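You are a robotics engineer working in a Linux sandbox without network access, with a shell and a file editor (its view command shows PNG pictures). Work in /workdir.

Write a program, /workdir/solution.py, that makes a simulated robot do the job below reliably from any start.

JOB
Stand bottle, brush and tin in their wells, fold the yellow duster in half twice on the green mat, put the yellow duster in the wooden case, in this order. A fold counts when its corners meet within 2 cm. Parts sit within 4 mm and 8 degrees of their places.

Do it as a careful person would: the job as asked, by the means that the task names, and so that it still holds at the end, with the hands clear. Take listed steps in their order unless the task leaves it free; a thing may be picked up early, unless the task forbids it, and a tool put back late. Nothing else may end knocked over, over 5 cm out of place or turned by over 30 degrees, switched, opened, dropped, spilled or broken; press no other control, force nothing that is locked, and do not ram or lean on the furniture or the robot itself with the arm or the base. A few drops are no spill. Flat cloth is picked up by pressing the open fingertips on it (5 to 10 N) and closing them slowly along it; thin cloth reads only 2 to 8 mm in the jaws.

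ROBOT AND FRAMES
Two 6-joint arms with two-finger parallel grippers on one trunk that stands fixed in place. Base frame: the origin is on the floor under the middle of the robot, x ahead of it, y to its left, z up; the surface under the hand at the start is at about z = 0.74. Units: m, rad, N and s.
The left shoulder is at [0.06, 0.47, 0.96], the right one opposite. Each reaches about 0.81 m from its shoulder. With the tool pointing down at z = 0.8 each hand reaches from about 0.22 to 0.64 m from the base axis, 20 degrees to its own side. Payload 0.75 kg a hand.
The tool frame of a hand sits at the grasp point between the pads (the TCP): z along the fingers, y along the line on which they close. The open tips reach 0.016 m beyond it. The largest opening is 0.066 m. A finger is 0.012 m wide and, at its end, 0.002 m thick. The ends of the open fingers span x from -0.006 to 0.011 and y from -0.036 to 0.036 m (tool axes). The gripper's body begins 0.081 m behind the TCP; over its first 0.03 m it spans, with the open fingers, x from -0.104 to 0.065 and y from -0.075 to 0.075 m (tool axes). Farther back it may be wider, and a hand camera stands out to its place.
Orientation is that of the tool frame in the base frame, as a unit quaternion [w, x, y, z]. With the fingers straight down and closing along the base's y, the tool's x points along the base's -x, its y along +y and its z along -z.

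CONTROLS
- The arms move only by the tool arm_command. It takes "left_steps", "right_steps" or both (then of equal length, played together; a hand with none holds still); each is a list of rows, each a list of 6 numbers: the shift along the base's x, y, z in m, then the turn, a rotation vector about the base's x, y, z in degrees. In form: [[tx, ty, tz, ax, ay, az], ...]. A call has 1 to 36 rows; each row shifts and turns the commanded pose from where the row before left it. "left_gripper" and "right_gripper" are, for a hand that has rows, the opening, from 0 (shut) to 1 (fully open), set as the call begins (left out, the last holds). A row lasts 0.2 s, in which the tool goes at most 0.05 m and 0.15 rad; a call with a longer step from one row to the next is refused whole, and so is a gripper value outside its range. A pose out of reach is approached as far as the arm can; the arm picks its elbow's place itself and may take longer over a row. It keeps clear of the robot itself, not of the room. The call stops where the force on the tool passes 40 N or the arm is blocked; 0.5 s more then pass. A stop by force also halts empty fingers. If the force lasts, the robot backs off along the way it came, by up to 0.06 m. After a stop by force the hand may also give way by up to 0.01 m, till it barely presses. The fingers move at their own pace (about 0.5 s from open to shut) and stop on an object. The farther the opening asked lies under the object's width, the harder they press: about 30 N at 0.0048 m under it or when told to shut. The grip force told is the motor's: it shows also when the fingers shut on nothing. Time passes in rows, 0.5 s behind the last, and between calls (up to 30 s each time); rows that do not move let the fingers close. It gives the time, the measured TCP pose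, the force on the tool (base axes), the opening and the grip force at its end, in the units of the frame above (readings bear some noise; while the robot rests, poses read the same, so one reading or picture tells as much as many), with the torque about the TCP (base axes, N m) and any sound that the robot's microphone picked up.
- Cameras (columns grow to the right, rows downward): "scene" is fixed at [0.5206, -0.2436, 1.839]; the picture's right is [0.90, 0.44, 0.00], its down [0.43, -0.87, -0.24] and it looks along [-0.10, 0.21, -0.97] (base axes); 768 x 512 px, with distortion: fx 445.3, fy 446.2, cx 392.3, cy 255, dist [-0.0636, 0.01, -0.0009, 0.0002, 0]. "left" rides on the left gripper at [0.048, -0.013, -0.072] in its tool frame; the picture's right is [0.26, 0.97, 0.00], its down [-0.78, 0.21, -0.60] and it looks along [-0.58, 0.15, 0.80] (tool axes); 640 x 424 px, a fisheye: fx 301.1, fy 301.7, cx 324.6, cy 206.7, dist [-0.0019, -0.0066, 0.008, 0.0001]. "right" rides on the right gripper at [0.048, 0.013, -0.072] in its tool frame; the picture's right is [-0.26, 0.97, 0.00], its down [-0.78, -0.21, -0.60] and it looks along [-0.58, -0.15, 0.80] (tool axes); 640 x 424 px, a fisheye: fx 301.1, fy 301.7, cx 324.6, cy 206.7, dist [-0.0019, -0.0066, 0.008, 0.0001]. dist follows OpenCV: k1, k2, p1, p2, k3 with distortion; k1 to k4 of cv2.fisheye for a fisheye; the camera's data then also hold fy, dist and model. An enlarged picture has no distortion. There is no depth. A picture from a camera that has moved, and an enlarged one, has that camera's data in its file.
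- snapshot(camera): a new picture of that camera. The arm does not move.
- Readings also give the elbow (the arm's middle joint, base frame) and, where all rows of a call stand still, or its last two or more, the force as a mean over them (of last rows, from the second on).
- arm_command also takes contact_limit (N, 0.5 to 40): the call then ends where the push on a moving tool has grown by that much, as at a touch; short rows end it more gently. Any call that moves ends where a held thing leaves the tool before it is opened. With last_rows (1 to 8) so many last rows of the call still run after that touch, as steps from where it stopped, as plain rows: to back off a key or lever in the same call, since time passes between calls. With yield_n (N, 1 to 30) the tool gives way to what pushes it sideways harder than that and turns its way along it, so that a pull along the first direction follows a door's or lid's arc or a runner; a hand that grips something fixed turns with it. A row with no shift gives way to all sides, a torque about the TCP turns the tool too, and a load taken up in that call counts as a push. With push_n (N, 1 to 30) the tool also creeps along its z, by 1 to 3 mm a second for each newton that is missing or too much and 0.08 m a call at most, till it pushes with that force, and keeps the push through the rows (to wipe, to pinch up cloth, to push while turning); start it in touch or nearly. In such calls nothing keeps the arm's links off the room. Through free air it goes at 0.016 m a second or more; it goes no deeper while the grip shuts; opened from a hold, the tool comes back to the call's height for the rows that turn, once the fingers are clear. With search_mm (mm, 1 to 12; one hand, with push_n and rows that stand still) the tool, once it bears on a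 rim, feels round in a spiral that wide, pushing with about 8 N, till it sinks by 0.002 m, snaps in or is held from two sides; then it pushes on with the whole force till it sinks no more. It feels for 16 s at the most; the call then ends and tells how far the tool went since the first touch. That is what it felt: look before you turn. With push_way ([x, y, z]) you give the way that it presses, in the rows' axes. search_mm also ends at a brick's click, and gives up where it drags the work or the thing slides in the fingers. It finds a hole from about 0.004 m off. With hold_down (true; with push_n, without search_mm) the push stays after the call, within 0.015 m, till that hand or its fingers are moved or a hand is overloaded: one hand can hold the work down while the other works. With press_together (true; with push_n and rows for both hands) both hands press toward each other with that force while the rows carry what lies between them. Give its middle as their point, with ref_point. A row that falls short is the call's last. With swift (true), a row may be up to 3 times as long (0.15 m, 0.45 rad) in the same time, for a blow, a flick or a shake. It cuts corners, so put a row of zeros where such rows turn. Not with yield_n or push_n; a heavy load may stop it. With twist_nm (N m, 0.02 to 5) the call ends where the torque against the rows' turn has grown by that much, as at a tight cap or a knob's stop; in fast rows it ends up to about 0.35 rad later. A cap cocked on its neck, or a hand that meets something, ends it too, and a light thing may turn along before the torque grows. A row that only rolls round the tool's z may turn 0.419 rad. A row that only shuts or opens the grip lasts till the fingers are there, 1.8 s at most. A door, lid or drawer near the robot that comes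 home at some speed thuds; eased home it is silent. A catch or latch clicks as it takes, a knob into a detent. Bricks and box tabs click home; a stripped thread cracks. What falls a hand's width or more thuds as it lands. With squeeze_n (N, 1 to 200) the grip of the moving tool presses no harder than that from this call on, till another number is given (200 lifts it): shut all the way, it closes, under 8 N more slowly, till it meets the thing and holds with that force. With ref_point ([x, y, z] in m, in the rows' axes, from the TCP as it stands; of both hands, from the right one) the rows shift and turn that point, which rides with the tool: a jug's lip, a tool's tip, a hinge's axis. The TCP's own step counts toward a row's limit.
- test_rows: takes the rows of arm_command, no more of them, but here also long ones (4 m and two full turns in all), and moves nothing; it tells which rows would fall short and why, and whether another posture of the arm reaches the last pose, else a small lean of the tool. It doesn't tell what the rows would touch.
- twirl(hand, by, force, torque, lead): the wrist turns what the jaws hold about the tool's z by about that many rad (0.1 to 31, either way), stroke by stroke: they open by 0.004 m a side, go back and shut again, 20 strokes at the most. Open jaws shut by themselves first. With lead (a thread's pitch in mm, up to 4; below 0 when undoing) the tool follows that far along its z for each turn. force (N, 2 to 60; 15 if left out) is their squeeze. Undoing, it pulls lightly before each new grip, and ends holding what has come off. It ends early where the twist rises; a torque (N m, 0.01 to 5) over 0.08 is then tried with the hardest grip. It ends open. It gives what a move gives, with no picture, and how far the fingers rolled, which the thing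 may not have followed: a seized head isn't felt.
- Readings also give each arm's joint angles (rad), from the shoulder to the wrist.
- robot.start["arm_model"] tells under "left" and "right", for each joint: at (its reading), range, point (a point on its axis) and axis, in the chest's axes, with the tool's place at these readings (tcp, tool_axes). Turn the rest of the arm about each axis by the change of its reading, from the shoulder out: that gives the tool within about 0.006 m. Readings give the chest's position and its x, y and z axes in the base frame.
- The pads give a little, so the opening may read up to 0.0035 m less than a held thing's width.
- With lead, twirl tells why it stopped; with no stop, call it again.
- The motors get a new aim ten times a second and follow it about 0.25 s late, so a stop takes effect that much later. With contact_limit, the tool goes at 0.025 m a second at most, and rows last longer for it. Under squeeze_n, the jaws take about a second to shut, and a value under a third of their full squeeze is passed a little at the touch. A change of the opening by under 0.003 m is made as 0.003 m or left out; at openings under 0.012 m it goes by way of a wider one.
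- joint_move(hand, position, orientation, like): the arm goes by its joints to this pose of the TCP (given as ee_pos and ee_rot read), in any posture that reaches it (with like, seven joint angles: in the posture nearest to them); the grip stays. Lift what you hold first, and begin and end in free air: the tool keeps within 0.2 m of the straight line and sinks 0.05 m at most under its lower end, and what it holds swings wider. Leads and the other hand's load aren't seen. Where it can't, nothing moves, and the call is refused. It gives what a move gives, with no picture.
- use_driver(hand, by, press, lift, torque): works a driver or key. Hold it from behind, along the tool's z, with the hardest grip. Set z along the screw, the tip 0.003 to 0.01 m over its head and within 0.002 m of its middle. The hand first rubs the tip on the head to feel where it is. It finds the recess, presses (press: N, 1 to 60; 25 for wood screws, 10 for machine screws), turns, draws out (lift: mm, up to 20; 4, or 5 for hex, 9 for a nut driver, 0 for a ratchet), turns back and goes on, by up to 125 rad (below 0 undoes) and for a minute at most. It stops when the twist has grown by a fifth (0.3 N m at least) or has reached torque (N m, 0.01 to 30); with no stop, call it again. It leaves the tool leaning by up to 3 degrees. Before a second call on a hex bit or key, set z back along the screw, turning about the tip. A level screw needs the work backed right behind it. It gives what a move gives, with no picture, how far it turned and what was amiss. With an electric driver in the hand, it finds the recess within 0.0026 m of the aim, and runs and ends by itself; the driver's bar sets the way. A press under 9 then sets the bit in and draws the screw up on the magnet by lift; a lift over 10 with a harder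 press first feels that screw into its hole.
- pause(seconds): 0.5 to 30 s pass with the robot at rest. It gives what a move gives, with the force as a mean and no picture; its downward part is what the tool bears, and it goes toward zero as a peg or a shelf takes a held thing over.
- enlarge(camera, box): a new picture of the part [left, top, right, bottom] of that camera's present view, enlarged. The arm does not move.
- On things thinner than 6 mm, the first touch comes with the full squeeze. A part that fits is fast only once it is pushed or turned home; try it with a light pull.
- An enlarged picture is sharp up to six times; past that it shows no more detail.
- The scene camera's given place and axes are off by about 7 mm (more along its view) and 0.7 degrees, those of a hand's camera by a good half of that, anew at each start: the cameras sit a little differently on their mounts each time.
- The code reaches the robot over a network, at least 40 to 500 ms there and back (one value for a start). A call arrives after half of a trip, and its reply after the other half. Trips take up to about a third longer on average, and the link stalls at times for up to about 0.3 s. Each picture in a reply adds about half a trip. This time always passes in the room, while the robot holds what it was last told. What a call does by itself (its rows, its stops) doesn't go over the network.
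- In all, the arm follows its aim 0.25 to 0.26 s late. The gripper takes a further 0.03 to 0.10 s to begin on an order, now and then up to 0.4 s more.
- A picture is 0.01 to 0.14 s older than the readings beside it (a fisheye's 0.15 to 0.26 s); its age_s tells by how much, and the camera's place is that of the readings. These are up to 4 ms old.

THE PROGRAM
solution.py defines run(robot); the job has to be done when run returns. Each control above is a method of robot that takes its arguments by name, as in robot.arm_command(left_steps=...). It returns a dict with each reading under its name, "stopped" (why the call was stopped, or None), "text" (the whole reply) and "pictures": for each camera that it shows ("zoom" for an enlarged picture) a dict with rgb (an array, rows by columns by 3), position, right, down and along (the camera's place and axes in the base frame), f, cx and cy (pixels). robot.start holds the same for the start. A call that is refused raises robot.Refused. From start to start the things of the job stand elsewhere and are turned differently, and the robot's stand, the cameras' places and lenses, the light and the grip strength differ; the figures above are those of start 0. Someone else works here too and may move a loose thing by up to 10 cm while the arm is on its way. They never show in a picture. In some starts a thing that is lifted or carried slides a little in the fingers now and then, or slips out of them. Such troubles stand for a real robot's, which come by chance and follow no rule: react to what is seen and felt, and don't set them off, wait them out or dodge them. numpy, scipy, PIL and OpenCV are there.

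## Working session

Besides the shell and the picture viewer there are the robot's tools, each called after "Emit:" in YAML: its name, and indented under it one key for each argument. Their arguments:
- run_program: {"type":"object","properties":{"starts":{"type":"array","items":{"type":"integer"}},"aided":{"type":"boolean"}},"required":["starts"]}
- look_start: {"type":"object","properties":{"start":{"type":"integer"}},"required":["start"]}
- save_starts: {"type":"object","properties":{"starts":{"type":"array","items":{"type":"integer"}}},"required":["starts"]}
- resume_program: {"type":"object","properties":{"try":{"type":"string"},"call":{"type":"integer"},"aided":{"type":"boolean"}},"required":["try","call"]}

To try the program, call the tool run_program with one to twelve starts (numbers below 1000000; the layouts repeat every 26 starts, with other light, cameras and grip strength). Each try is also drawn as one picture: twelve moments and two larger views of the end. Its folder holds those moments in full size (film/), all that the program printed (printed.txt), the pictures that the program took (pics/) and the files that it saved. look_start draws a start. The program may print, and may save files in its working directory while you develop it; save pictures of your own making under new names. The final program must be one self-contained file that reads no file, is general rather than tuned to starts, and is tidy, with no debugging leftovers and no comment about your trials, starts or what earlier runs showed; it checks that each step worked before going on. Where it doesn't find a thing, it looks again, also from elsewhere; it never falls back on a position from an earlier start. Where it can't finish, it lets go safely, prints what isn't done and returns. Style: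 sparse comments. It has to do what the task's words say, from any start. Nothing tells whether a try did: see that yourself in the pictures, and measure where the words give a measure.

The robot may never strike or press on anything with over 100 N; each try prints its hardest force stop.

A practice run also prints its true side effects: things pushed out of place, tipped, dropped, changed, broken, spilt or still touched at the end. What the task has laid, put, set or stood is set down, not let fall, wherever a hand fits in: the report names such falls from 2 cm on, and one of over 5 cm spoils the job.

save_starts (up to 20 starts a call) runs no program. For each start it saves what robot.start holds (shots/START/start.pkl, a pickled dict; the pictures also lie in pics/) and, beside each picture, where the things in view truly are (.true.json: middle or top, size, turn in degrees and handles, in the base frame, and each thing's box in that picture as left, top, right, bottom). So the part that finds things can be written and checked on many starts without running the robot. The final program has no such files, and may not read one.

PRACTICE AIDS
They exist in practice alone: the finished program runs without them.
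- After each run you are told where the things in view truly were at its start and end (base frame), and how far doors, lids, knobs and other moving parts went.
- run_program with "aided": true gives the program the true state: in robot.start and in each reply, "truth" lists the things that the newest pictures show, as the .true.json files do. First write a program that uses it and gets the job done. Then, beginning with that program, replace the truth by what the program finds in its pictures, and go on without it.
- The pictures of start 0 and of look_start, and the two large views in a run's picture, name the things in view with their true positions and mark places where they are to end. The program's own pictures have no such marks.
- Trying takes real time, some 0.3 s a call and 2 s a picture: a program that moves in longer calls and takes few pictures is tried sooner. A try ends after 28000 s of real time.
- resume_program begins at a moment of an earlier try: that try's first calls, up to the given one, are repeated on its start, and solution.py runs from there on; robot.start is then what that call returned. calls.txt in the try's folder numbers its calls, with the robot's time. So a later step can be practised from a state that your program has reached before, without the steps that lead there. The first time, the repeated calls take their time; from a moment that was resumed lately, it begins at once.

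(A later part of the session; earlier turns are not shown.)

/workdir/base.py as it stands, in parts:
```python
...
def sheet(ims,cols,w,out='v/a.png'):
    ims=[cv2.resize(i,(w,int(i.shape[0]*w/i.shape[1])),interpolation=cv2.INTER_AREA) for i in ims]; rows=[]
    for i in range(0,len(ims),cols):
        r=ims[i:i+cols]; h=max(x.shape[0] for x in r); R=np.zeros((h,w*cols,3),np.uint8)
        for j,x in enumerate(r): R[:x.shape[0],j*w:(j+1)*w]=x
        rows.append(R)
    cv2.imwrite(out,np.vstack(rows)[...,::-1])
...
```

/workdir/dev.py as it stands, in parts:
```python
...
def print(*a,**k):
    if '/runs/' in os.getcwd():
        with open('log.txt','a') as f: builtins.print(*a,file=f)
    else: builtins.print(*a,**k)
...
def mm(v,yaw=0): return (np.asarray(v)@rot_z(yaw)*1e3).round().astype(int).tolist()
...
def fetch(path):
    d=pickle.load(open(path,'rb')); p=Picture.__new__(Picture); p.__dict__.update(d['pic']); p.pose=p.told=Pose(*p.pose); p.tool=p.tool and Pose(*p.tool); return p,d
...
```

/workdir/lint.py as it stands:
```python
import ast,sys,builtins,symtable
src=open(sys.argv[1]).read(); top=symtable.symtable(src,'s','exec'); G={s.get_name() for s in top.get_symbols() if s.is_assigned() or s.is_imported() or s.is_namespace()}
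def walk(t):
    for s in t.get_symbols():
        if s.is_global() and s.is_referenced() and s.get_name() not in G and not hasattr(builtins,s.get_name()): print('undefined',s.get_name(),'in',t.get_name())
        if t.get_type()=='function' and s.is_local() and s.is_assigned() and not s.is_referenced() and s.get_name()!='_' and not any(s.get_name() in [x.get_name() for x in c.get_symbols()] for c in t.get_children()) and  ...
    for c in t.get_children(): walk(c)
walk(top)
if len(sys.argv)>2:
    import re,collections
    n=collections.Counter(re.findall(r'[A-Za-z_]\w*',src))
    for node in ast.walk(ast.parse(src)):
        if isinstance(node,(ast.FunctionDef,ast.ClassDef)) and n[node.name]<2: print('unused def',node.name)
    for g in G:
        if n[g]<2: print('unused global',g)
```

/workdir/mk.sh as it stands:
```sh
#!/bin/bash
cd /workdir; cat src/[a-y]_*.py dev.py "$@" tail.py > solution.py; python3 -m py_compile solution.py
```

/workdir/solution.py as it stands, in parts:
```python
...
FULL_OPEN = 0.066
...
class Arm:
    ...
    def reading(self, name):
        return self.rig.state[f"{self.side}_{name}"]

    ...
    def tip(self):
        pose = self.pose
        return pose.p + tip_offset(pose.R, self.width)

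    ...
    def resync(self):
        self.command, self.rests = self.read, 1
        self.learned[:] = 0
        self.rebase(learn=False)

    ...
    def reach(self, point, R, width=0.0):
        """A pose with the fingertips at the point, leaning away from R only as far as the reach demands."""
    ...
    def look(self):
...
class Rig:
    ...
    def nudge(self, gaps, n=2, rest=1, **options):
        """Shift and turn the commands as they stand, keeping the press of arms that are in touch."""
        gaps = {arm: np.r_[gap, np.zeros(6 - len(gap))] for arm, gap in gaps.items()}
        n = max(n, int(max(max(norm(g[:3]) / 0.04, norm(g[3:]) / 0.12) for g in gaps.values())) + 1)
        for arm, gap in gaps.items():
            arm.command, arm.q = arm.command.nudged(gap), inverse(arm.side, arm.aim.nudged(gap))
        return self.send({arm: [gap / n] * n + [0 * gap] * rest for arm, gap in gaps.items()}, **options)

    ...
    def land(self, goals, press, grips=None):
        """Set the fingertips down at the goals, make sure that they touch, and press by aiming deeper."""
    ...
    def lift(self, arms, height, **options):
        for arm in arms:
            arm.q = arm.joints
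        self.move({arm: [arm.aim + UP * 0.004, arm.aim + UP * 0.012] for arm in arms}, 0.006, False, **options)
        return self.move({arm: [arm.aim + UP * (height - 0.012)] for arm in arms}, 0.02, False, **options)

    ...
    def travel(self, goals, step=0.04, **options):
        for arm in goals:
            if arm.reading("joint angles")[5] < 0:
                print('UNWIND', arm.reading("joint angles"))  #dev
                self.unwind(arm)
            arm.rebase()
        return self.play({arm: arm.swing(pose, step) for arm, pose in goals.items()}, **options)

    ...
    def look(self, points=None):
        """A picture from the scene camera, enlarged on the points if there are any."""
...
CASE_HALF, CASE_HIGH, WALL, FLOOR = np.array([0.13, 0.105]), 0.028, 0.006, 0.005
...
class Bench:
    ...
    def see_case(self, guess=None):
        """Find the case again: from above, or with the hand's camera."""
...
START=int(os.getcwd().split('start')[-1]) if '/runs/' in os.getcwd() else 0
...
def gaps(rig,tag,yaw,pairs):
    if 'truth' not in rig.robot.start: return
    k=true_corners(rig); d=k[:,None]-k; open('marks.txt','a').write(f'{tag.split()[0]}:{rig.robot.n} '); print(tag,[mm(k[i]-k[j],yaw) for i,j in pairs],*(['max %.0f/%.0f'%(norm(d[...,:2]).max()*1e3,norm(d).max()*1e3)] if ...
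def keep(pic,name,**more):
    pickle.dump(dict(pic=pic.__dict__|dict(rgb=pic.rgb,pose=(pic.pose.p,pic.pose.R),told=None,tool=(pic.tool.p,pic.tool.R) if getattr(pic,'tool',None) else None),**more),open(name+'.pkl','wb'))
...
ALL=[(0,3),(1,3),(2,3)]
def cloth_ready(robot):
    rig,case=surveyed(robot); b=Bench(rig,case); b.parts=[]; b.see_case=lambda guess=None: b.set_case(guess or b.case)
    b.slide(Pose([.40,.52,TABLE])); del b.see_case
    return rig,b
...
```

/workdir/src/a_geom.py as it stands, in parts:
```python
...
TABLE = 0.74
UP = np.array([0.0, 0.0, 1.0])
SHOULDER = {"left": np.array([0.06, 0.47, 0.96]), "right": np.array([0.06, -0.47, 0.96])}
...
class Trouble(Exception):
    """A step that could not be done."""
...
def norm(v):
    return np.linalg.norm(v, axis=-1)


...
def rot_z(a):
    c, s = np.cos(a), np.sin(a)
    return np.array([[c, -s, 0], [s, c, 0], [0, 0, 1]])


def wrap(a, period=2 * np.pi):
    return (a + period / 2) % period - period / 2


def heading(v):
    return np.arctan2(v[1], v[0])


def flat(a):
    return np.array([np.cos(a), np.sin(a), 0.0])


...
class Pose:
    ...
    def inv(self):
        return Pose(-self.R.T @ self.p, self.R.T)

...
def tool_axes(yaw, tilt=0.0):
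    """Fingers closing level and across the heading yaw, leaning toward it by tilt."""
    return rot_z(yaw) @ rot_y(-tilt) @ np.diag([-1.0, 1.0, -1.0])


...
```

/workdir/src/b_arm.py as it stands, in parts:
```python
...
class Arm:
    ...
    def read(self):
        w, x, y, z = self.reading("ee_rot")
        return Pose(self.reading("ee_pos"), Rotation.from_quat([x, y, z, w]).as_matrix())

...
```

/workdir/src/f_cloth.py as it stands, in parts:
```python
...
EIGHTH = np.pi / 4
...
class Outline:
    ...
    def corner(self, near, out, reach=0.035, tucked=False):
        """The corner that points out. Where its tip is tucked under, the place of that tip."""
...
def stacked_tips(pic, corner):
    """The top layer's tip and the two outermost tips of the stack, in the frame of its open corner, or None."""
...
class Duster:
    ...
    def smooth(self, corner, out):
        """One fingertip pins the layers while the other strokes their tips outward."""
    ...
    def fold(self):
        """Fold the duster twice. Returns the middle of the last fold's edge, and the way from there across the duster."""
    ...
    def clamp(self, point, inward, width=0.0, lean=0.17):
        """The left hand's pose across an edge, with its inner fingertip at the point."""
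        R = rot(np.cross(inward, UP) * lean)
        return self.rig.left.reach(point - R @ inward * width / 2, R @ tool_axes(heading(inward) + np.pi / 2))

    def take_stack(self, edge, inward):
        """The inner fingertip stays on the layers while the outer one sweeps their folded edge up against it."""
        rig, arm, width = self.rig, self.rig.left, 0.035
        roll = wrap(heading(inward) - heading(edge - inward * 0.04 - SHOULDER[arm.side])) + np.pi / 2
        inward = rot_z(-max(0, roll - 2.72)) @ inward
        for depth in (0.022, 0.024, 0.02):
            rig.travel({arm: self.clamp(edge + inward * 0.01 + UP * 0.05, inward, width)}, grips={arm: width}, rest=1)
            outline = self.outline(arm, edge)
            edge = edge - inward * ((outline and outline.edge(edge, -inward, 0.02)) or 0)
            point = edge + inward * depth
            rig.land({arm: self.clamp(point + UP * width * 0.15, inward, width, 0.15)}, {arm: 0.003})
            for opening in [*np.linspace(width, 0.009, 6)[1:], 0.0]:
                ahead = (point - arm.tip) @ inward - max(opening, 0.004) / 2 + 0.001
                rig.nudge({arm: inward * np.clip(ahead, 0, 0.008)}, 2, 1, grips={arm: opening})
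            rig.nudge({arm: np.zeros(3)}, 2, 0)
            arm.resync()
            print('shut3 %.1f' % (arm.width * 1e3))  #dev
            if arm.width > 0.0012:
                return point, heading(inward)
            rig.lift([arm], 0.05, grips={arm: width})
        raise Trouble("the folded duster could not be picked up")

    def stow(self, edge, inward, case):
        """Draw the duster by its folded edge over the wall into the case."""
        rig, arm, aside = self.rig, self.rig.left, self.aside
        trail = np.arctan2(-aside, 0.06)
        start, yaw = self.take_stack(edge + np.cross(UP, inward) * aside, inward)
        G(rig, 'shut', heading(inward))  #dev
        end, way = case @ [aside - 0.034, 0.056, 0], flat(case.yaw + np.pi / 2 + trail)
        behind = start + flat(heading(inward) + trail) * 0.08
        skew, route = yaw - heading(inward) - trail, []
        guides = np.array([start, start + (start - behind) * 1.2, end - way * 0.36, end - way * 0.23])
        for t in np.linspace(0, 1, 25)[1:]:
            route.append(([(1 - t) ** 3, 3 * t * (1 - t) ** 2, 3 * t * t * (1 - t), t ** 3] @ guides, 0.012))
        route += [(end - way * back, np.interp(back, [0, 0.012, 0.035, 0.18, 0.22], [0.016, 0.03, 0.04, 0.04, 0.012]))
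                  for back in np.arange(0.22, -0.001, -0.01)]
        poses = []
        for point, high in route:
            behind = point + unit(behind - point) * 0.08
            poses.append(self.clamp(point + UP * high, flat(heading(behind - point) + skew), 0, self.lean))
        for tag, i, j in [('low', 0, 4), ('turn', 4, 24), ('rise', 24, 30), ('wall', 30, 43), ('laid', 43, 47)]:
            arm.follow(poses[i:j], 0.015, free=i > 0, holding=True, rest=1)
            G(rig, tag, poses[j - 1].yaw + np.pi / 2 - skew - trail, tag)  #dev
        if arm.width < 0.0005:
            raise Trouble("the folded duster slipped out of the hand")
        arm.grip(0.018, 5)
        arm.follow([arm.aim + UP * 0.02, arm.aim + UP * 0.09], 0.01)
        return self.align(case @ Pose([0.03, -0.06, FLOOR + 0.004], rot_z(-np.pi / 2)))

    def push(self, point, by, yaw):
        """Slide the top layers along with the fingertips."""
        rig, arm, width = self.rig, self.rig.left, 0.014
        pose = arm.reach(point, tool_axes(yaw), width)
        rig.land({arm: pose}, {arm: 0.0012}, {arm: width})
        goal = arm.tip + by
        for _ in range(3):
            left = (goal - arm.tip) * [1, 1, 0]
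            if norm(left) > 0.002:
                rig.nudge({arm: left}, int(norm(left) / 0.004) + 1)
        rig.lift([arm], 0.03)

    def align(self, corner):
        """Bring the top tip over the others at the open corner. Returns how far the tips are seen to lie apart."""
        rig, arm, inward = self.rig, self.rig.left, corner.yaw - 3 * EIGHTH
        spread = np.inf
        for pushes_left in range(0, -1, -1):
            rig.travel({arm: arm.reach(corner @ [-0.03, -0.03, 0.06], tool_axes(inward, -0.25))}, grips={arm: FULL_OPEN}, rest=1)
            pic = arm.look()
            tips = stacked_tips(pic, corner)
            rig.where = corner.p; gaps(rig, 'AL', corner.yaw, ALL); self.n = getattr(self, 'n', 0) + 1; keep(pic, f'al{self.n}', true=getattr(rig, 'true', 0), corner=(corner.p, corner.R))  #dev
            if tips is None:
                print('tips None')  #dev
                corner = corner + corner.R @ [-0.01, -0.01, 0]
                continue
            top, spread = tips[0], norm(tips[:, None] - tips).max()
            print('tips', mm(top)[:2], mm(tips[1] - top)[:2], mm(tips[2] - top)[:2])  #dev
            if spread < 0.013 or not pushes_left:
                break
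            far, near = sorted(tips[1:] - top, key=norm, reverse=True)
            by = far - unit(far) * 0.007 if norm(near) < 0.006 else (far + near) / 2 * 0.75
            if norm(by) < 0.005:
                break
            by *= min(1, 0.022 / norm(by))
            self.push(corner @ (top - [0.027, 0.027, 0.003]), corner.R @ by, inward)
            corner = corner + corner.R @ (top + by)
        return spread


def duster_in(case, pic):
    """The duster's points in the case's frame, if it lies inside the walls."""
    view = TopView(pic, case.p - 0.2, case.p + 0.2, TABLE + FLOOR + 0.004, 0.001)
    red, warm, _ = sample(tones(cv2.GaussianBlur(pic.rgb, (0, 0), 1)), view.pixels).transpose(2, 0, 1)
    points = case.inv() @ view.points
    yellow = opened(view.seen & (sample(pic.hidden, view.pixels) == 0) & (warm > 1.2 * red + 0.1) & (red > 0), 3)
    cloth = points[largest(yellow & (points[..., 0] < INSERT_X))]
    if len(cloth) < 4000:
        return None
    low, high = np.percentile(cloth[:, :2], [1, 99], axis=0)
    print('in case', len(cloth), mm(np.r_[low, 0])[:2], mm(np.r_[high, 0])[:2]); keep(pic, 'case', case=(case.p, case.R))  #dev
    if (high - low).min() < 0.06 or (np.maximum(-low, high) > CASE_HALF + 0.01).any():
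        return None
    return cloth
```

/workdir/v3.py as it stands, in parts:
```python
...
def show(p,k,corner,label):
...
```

```bash
cd /workdir && cat > st.py <<'E'
exec(open('base.py').read())
import re
rows=[]
for f in sorted(glob.glob('runs/13[12]_*/al1.pkl')):
    p,d=fetch(f); c=Pose(*d['corner']); k=c.inv()@d['true']
    L=open(f.replace('al1.pkl','log.txt')).read()
    sh=re.search(r'shift (.*)',L).group(1); e1=re.search(r'e1 (.*)',L).group(1); dep=re.findall(r'dep (.*)',L)[-1]; sc=re.findall(r'scoop (.*)',L)[-1]
    print(f[5:-8].ljust(12),'D',mm(k[3]),'A',mm(k[0]),'B',mm(k[1]),'C',mm(k[2]),'sh',sh,'e1',e1,'dep',dep,sc)
    rows.append(k[[3,0,1,2],:2].ravel()*1e3)
rows=np.array(rows); print(rows.mean(0).round(1)); print(rows.std(0).round(1))
E
python3 st.py
```

```text
131_start0   D [1, 15, -3] A [2, 11, -3] B [8, 22, -1] C [5, 21, 0] sh [-14, 6] e1 [[15, -3, 2], [-5, 10, 4]] dep [20, -2] ['-1:2.4']
131_start10  D [-6, -8, -3] A [5, -4, -1] B [4, 0, 9] C [-6, -6, 6] sh [-5, 2] e1 [[0, 2, 10], [-2, 11, 3]] dep [20, -2] ['2:1.9']
131_start13  D [-3, -2, -3] A [5, -6, -1] B [-8, -13, 5] C [-8, -19, 3] sh [-15, 8] e1 [[12, 2, 3], [1, 14, 2]] dep [23, 0] ['1:2.1']
131_start14  D [4, -2, -3] A [10, -8, -1] B [3, 9, 1] C [3, 12, 2] sh [-10, 6] e1 [[7, -7, 17], [11, 10, 4]] dep [20, 2] ['-1:1.8']
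131_start16  D [3, -1, -3] A [0, 11, 1] B [5, 5, -1] C [5, 4, 3] sh [-15, 8] e1 [[-4, -8, 12], [6, 7, 12]] dep [22, -3] ['2:2.3']
131_start2   D [2, 6, -3] A [-4, 13, 0] B [19, -1, -2] C [14, 0, 0] sh [-16, 9] e1 [[-3, -12, 4], [8, 2, 4]] dep [23, -2] ['2:2.1']
131_start22  D [1, -5, -3] A [3, -9, -3] B [9, -9, 3] C [7, -6, 4] sh [-16, 9] e1 [[4, -5, 4], [9, 6, 2]] dep [23, 1] ['4:2.2']
131_start25  D [-6, -6, -3] A [-7, 1, 0] B [-12, 12, 8] C [-5, 1, 1] sh [-5, 3] e1 [[4, -6, 4], [7, 0, 2]] dep [20, -1] ['1:2.0']
131_start3   D [-3, 0, -3] A [3, -6, -3] B [1, 6, 2] C [2, 6, 2] sh [-14, 8] e1 [[8, 2, 4], [8, 9, 2]] dep [23, 1] ['-0:2.6']
131_start5   D [5, 0, -3] A [-3, 1, -2] B [19, 12, 1] C [11, 14, 0] sh [-15, 8] e1 [[6, -17, 9], [-2, 2, 7]] dep [21, -3] ['2:2.4']
131_start6   D [1, 2, -3] A [9, -2, -3] B [16, 14, -1] C [12, 17, 0] sh [-8, 4] e1 [[7, -1, 10], [6, 4, 1]] dep [20, -2] ['2:2.2']
131_start7   D [2, 6, -3] A [-2, 9, -2] B [15, 13, 6] C [6, 8, 3] sh [-3, 2] e1 [[0, -8, 13], [-2, 7, 3]] dep [20, -4] ['1:2.6']
132_start0   D [1, 14, -3] A [-2, 13, -2] B [22, 24, -1] C [19, 22, 0] sh [-10, 6] e1 [[14, -11, 4], [0, 7, 1]] dep [20, -2] ['-1:2.4']
132_start10  D [-6, -7, -3] A [-3, -8, -3] B [1, -4, 3] C [-4, 1, 3] sh [-11, 5] e1 [[0, -7, 9], [5, 7, 1]] dep [22, 1] ['2:2.6']
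132_start13  D [-3, -3, -3] A [9, -4, -2] B [0, 3, 3] C [-7, -1, 3] sh [-14, 8] e1 [[9, 1, 3], [3, 10, 2]] dep [23, -2] ['1:2.5']
132_start14  D [0, -4, -3] A [14, -7, 2] B [1, 6, 8] C [-1, -4, 3] sh [-8, 5] e1 [[6, -1, 10], [10, 10, 1]] dep [19, 2] ['-1:1.6']
132_start16  D [2, 1, -3] A [2, -1, -1] B [10, 6, 11] C [9, -5, 4] sh [-7, 4] e1 [[3, -9, 18], [2, 9, 3]] dep [20, -4] ['2:2.3']
132_start2   D [1, 0, -3] A [12, -6, -2] B [7, 4, 2] C [13, 5, 3] sh [-7, 4] e1 [[5, 2, 8], [6, 14, 3]] dep [22, -4] ['2:1.9']
132_start22  D [2, -5, -3] A [-4, -7, -2] B [10, -33, 5] C [3, -30, -2] sh [-12, 8] e1 [[6, -12, 1], [15, 3, 2]] dep [21, -3] ['3:1.9']
132_start28  D [-2, 2, -3] A [10, -8, -3] B [14, 16, 0] C [20, 5, -3] sh [-14, 8] e1 [[12, 5, 3], [-4, 19, 3]] dep [22, 1] ['2:1.9']
132_start29  D [-5, 1, -3] A [1, -1, -1] B [-3, 4, 4] C [-1, 1, 3] sh [-7, 3] e1 [[6, -2, 7], [9, 5, 4]] dep [20, 0] ['0:2.3']
132_start3   D [-3, -1, -3] A [0, -5, -3] B [-2, -1, 2] C [-1, -6, 2] sh [-15, 8] e1 [[10, -3, 11], [-1, 10, 4]] dep [22, 0] ['-0:2.3']
132_start5   D [5, -1, -3] A [-4, 5, -3] B [20, 13, 2] C [16, 13, 1] sh [-13, 8] e1 [[-2, -11, 4], [8, 1, 5]] dep [20, -3] ['2:2.7']
132_start7   D [1, 2, -3] A [10, 8, 1] B [9, -1, 13] C [2, -10, 3] sh [-6, 4] e1 [[-5, -9, 13], [6, 5, 2]] dep [19, -5] ['1:2.0']
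[-0.2  0.1  2.7 -0.4  7.   4.5  4.8  1.9]
[ 3.4  5.5  5.9  7.3  8.7 11.7  8.  11.7]
```

```bash
cd /workdir && cat sp.py | head -20; python3 sp.py 132 3 520 3:turn 10:turn 2:turn 29:turn 14:turn 13:turn; grep -n "def land" -A48 src/b_arm.py; grep -n "def nudge" -A28 src/b_arm.py;  grep -n "def lift" -A12 src/b_arm.py
```

```text
import sys,glob; exec(open('base.py').read())
run,cols,w=sys.argv[1],int(sys.argv[2]),int(sys.argv[3]); ims=[]
for a in sys.argv[4:]:
    s,n=a.split(':'); f=sorted(glob.glob(f'runs/{run}_start{s}/{n}.pkl'))
    if not f: continue
    p,d=fetch(f[-1]); im=((p.rgb/255.)**.8*255).astype(np.uint8); cv2.putText(im,s+os.path.basename(f[-1])[:-4],(5,20),0,.7,(255,255,255),2); ims.append(im)
sheet(ims,cols,w)
218:    def land(self, goals, press, grips=None):
219-        """Set the fingertips down at the goals, make sure that they touch, and press by aiming deeper."""
220-        self.move({arm: [pose + UP * 0.035, pose + UP * 0.014] for arm, pose in goals.items()}, grips=grips)
221-        self.move({arm: [pose + UP * 0.012, pose + UP * 0.004] for arm, pose in goals.items()}, 0.004)
222-        for arm in goals:
223-            arm.rebase()
224-        self.nudge({arm: arm.pose.gap(pose) for arm, pose in goals.items()}, 3, 1)
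225-        sinking = list(goals)
226-        for _ in range(4):
227-            heights = {arm: arm.tip[2] for arm in sinking}
228-            self.nudge({arm: -UP * press[arm] for arm in sinking}, 2, 1)
229-            print('land', ['%.1f>%.1f F%.0f' % ((z - TABLE) * 1e3, (a.tip[2] - TABLE) * 1e3, a.reading('force')[2]) for a, z in heights.items()])  #dev
230-            sinking = [arm for arm, z in heights.items() if z - arm.tip[2] > 0.25 * press[arm]]
231-            if not sinking:
232-                break
233-
234-    def lift(self, arms, height, **options):
235-        for arm in arms:
236-            arm.q = arm.joints
237-        self.move({arm: [arm.aim + UP * 0.004, arm.aim + UP * 0.012] for arm in arms}, 0.006, False, **options)
238-        return self.move({arm: [arm.aim + UP * (height - 0.012)] for arm in arms}, 0.02, False, **options)
239-
240-    def unwind(self, arm):
241-        """Bring a wrist that has flipped over back to the posture that all paths are planned for."""
242-        pose = resting_pose(arm)
243-        q = inverse(arm.side, pose)
244-        x, y, z, w = Rotation.from_matrix(pose.R).as_quat().tolist()
245-        self.state = self.robot.joint_move(hand=arm.side, position=pose.p.tolist(), orientation=[w, x, y, z],
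246-                                           like=np.insert(q, 2, 0).tolist())
247-        arm.resync()
248-
249-    def travel(self, goals, step=0.04, **options):
250-        for arm in goals:
251-            if arm.reading("joint angles")[5] < 0:
252-                print('UNWIND', arm.reading("joint angles"))  #dev
253-                self.unwind(arm)
254-            arm.rebase()
255-        return self.play({arm: arm.swing(pose, step) for arm, pose in goals.items()}, **options)
256-
257-    def let_go(self):
258-        """Lower whatever is held, open the hands and raise them."""
259-        for arm in self.arms:
260-            arm.resync()
261-            if 0.0003 < arm.width < 0.045 and arm.reading("grip_force") > 5:
262-                arm.follow([arm.aim - UP * max(0, arm.tip[2] - TABLE - 0.012)], 0.01, free=False, contact_limit=8)
263-            arm.grip(min(arm.width + 0.02, FULL_OPEN), 4)
264-            if arm.tip[2] < TABLE + 0.13:
265-                self.lift([arm], TABLE + 0.15 - arm.tip[2])
266-
205:    def nudge(self, gaps, n=2, rest=1, **options):
206-        """Shift and turn the commands as they stand, keeping the press of arms that are in touch."""
207-        gaps = {arm: np.r_[gap, np.zeros(6 - len(gap))] for arm, gap in gaps.items()}
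208-        n = max(n, int(max(max(norm(g[:3]) / 0.04, norm(g[3:]) / 0.12) for g in gaps.values())) + 1)
209-        for arm, gap in gaps.items():
210-            arm.command, arm.q = arm.command.nudged(gap), inverse(arm.side, arm.aim.nudged(gap))
211-        return self.send({arm: [gap / n] * n + [0 * gap] * rest for arm, gap in gaps.items()}, **options)
212-
213-    def settle(self, goals, within=0.002, tries=2, **options):
214-        for _ in range(tries):
215-            if max(norm(arm.pose.p - pose.p) for arm, pose in goals.items()) > within:
216-                self.move({arm: [pose] for arm, pose in goals.items()}, 0.008, **options)
217-
218-    def land(self, goals, press, grips=None):
219-        """Set the fingertips down at the goals, make sure that they touch, and press by aiming deeper."""
220-        self.move({arm: [pose + UP * 0.035, pose + UP * 0.014] for arm, pose in goals.items()}, grips=grips)
221-        self.move({arm: [pose + UP * 0.012, pose + UP * 0.004] for arm, pose in goals.items()}, 0.004)
222-        for arm in goals:
223-            arm.rebase()
224-        self.nudge({arm: arm.pose.gap(pose) for arm, pose in goals.items()}, 3, 1)
225-        sinking = list(goals)
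226-        for _ in range(4):
227-            heights = {arm: arm.tip[2] for arm in sinking}
228-            self.nudge({arm: -UP * press[arm] for arm in sinking}, 2, 1)
229-            print('land', ['%.1f>%.1f F%.0f' % ((z - TABLE) * 1e3, (a.tip[2] - TABLE) * 1e3, a.reading('force')[2]) for a, z in heights.items()])  #dev
230-            sinking = [arm for arm, z in heights.items() if z - arm.tip[2] > 0.25 * press[arm]]
231-            if not sinking:
232-                break
233-
234:    def lift(self, arms, height, **options):
235-        for arm in arms:
236-            arm.q = arm.joints
237-        self.move({arm: [arm.aim + UP * 0.004, arm.aim + UP * 0.012] for arm in arms}, 0.006, False, **options)
238-        return self.move({arm: [arm.aim + UP * (height - 0.012)] for arm in arms}, 0.02, False, **options)
239-
240-    def unwind(self, arm):
241-        """Bring a wrist that has flipped over back to the posture that all paths are planned for."""
242-        pose = resting_pose(arm)
243-        q = inverse(arm.side, pose)
244-        x, y, z, w = Rotation.from_matrix(pose.R).as_quat().tolist()
245-        self.state = self.robot.joint_move(hand=arm.side, position=pose.p.tolist(), orientation=[w, x, y, z],
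246-                                           like=np.insert(q, 2, 0).tolist())
```

View /workdir/v/a.png

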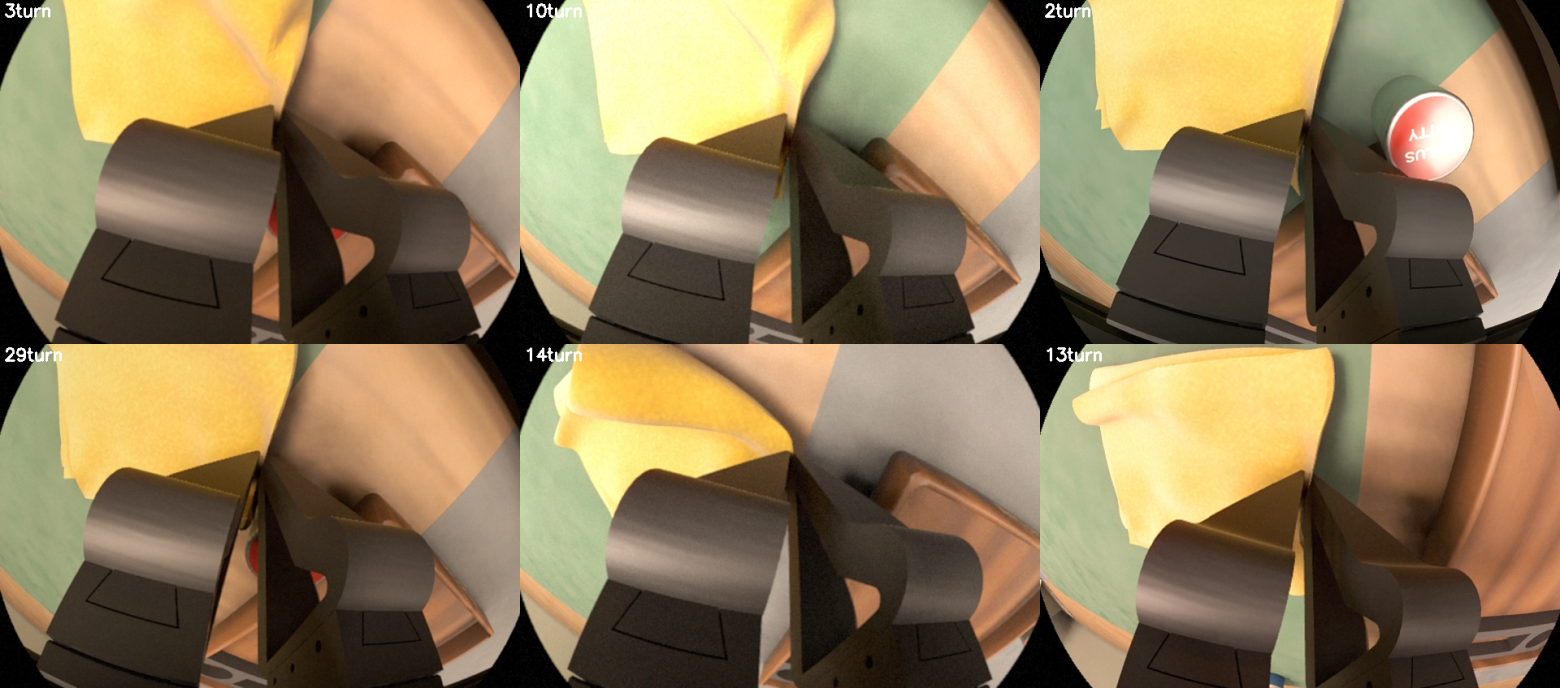

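```bash
cd /workdir && cat > v4.py <<'E'
exec(open('v3.py').read().split("if __name__")[0])
ims=[]
for f in sorted(glob.glob('runs/13[12]_*/al1.pkl')):
    p,d=fetch(f); c=Pose(*d['corner']); im=show(p,d['true'],c,f[5:8]+f[14:-8]); ims.append(im)
sheet(ims,8,200); print(np.round(show.err))
E
python3 v4.py; grep -n "def reach" -A22 src/b_arm.py; grep -n "def gap" -A8 src/a_geom.py
```

```text
[ 1.  3.  3. 12.  1.  1.  0.  2.  1.  8.  1.  1.  3.  1.  2.  2.  1.  5. 55.  0.  2.  3.  2. 31.]
116:    def reach(self, point, R, width=0.0):
117-        """A pose with the fingertips at the point, leaning away from R only as far as the reach demands."""
118-        axis = np.cross(UP, flat(heading(SHOULDER[self.side] - point)))
119-        best, most = None, -np.inf
120-        for lean in sorted(np.arange(-0.4, 0.85, 0.025), key=abs):
121-            pose = on_tips(point, rot(axis * lean) @ R, width)
122-            room = slack(inverse(self.side, pose))
123-            if room > 0.12:
124-                return pose
125-            if room > most:
126-                best, most = pose, room
127-        return best
128-
129-    def swing(self, pose, step=0.04):
130-        """Joint path straight through joint space."""
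131-        goal = inverse(self.side, pose)
132-        fine = [forward(self.side, q) for q in np.linspace(self.q, goal, 9)]
133-        gaps = np.array([a.gap(b) for a, b in zip(fine, fine[1:])])
134-        n = int(8 * max(norm(gaps[:, :3]).max() / step, norm(gaps[:, 3:]).max() / min(0.13, 4 * step))) + 1
135-        return list(np.linspace(self.q, goal, n + 1)[1:])
136-
137-    def follow(self, poses, step=0.04, **options):
138-        return self.rig.move({self: poses}, step, **options)
84:    def gap(self, other):
85-        return np.r_[other.p - self.p, rotvec(other.R @ self.R.T)]
86-
87-    def toward(self, other, t):
88-        return self.nudged(self.gap(other) * t)
89-
90-    @property
91-    def yaw(self):
92-        return heading(self.R[:, 0])
```

View /workdir/v/a.png

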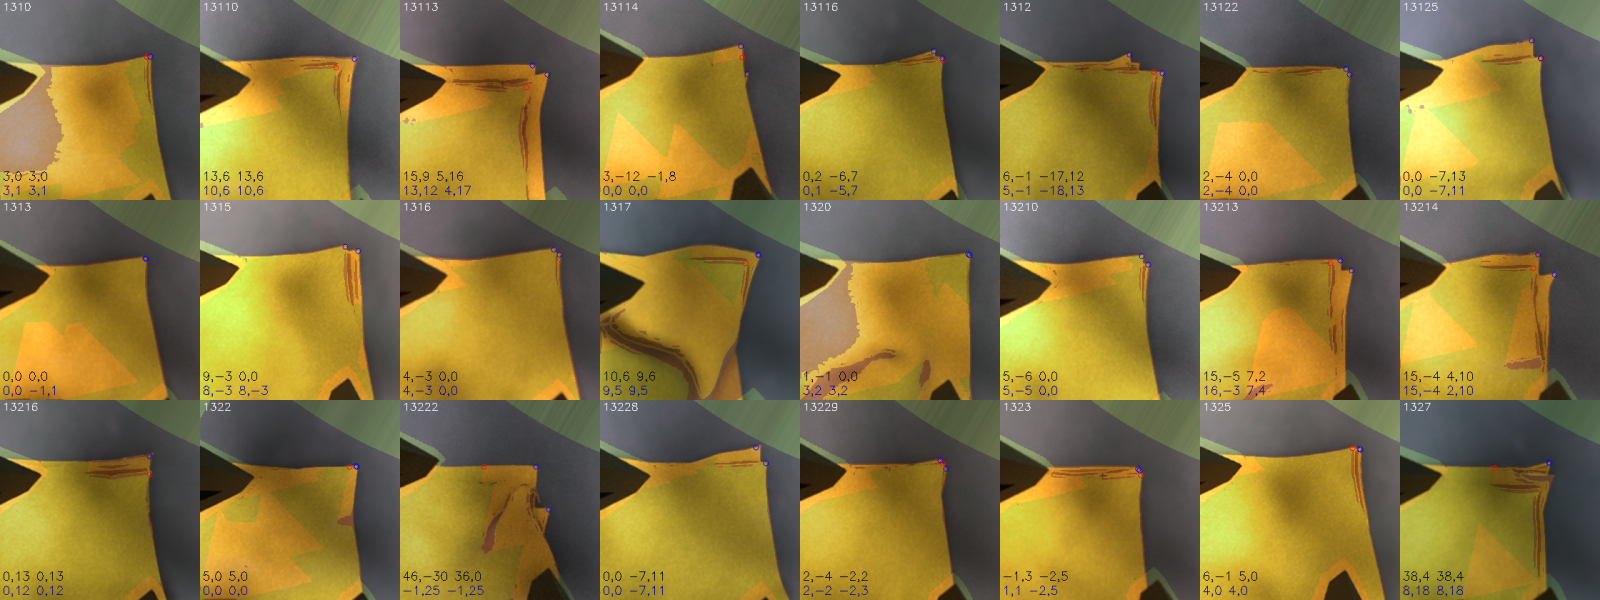

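```bash
cd /workdir && mkdir -p old/132 && cp src/*.py old/132/ && python3 - <<'E'
s=open('src/f_cloth.py').read()
a=s.index("    def take_stack(self"); b=s.index("    def stow(self")
s=s[:a]+'''    def take_stack(self, edge, inward):
        """The inner fingertip stays on the layers while the outer one sweeps their folded edge up against it."""
        rig, arm = self.rig, self.rig.left
        roll = wrap(heading(inward) - heading(edge - inward * 0.04 - SHOULDER[arm.side])) + np.pi / 2
        inward = rot_z(-max(0, roll - 2.72)) @ inward
        for depth in self.depths:
            width = depth + 0.013
            rig.travel({arm: self.clamp(edge + inward * 0.01 + UP * 0.05, inward, width)}, grips={arm: width}, rest=1)
            outline = self.outline(arm, edge)
            edge = edge - inward * ((outline and outline.edge(edge, -inward, 0.02)) or 0)
            point = edge + inward * depth
            openings = [*np.linspace(width, 0.008, int(width / 0.006) + 1), 0.0]
            poses = [self.clamp(point + UP * self.thick, inward, w, self.thick / max(w, self.thick / 0.36)) for w in openings]
            rig.land({arm: poses[0]}, {arm: 0.0025})
            for opening, before, pose in zip(openings[1:], poses, poses[1:]):
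                gap = before.gap(pose)
                ahead = (point - arm.tip) @ inward - max(opening, 0.004) / 2 + 0.001
                gap[:3] += inward * (np.clip(ahead, 0, 0.008) - gap[:3] @ inward)
                rig.nudge({arm: gap}, 2, 1, grips={arm: opening})
                print('sweep %.0f %.0f z%.1f in%.0f l%.2f F%.0f' % (opening * 1e3, arm.width * 1e3, (arm.tip[2] - TABLE) * 1e3, (arm.tip - edge) @ inward * 1e3, -arm.pose.R[:, 2] @ inward, arm.reading('force')[2]))  #dev
            rig.nudge({arm: np.zeros(3)}, 2, 0)
            arm.resync()
            print('shut3 %.1f' % (arm.width * 1e3))  #dev
            if arm.width > 0.0012:
                return point, heading(inward)
            rig.lift([arm], 0.05, grips={arm: width})
        raise Trouble("the folded duster could not be picked up")

'''+s[b:]
s=s.replace("""        for tag, i, j in [('low', 0, 4), ('turn', 4, 24), ('rise', 24, 30), ('wall', 30, 43), ('laid', 43, 47)]:""","""        for tag, i, j in [('low', 0, 4), ('rise', 4, 30), ('laid', 30, 47)]:""")
s=s.replace("""        return self.align(case @ Pose([0.03, -0.06, FLOOR + 0.004], rot_z(-np.pi / 2)))""","""        return self.see_tips(case @ Pose([0.03, -0.06, FLOOR + 0.004], rot_z(-np.pi / 2)))""")
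a=s.index("    def push(self"); b=s.index("def duster_in(")
s=s[:a]+'''    def push(self, point, by, yaw):
        """Slide the top layers along with the shut fingertips."""
        rig, arm = self.rig, self.rig.left
        rig.land({arm: arm.reach(point, tool_axes(yaw))}, {arm: 0.0012}, {arm: 0})
        goal = arm.tip + by
        for _ in range(3):
            left = (goal - arm.tip) * [1, 1, 0]
            if norm(left) > 0.002:
                rig.nudge({arm: left}, int(norm(left) / 0.004) + 1)
        rig.lift([arm], 0.03)

    def see_tips(self, corner):
        rig, arm = self.rig, self.rig.left
        rig.travel({arm: arm.reach(corner @ [-0.03, -0.03, 0.06], tool_axes(corner.yaw - 3 * EIGHTH, -0.25))},
                   grips={arm: FULL_OPEN}, rest=1)
        pic = arm.look()
        tips = stacked_tips(pic, corner)
        rig.where = corner.p; gaps(rig, 'AL', corner.yaw, ALL); self.n = getattr(self, 'n', 0) + 1; keep(pic, f'al{self.n}', true=getattr(rig, 'true', 0), corner=(corner.p, corner.R))  #dev
        print('tips', *([] if tips is None else [mm(t)[:2] for t in tips]))  #dev
        return tips

    def align(self, corner):
        """Bring the top tips over the lower ones, which lie at the corner."""
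        stroked = False
        for _ in range(3):
            tips = self.see_tips(corner)
            if tips is None or tips[0][0] < -0.024:
                if stroked:
                    return
                stroked = True
                print('STROKE')  #dev
                self.smooth(corner.p * [1, 1, 0] + UP * TABLE, flat(corner.yaw + 1.1))
                continue
            by = [0.003, -0.003, 0] - (0.7 * tips[0] + 0.3 * tips[1:][norm(tips[1:] - tips[0]).argmin()])
            by[1] = min(by[1], max(-by[0], by[1] - 0.008, 0))
            if norm(by) < 0.009:
                return
            by *= min(1.15, 0.018 / norm(by))
            print('PUSH', mm(by)[:2])  #dev
            self.push(corner @ (tips[0] - [0.03, 0.03, 0]), corner.R @ by, corner.yaw - 3 * EIGHTH)


'''+s[b:]
open('src/f_cloth.py','w').write(s)
E
cat > x4.py <<'E'
def G(rig, tag, yaw, name=None):
    k = rig.true.copy(); rig.where = rig.left.tip * [1, 1, 0] + UP * TABLE
    gaps(rig, tag, yaw, ALL)
    if tag == 'shut': print('Dmove', mm(rig.true[3] - k[3], yaw)[:2])
    if name in ('low',): keep(rig.left.look(), name)
def run(robot):
    rig,b=cloth_ready(robot); d=Duster(rig); b.see_case(); i=[0, 2, 3, 5, 7, 10, 13, 14, 16, 22, 28, 29].index(START)
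    d.aside=0.01; d.lean=.25; d.depths=[(.022,.024),(.04,.042)][i%2]; d.thick=.005; print('V',d.depths[0])
    edge, inward = d.fold(); d.stow(edge, inward, b.case); keep(rig.left.look(),'end')
E
./mk.sh x4.py && python3 lint.py solution.py; grep -n "def on_tips" -A8 src/*.py; grep -n "def nudged" -A5 src/a_geom.py
```

```text
src/b_arm.py:28:def on_tips(point, R, width=0.0):
src/b_arm.py-29-    return Pose(point - tip_offset(R, width), R)
src/b_arm.py-30-
src/b_arm.py-31-
src/b_arm.py-32-def resting_pose(arm):
src/b_arm.py-33-    return Pose([0.24, arm.sign * 0.66, 1.0], tool_axes(arm.sign * 0.3))
src/b_arm.py-34-
src/b_arm.py-35-
src/b_arm.py-36-class Arm:
81:    def nudged(self, x):
82-        return Pose(self.p + x[:3], rot(x[3:6]) @ self.R)
83-
84-    def gap(self, other):
85-        return np.r_[other.p - self.p, rotvec(other.R @ self.R.T)]
86-
```

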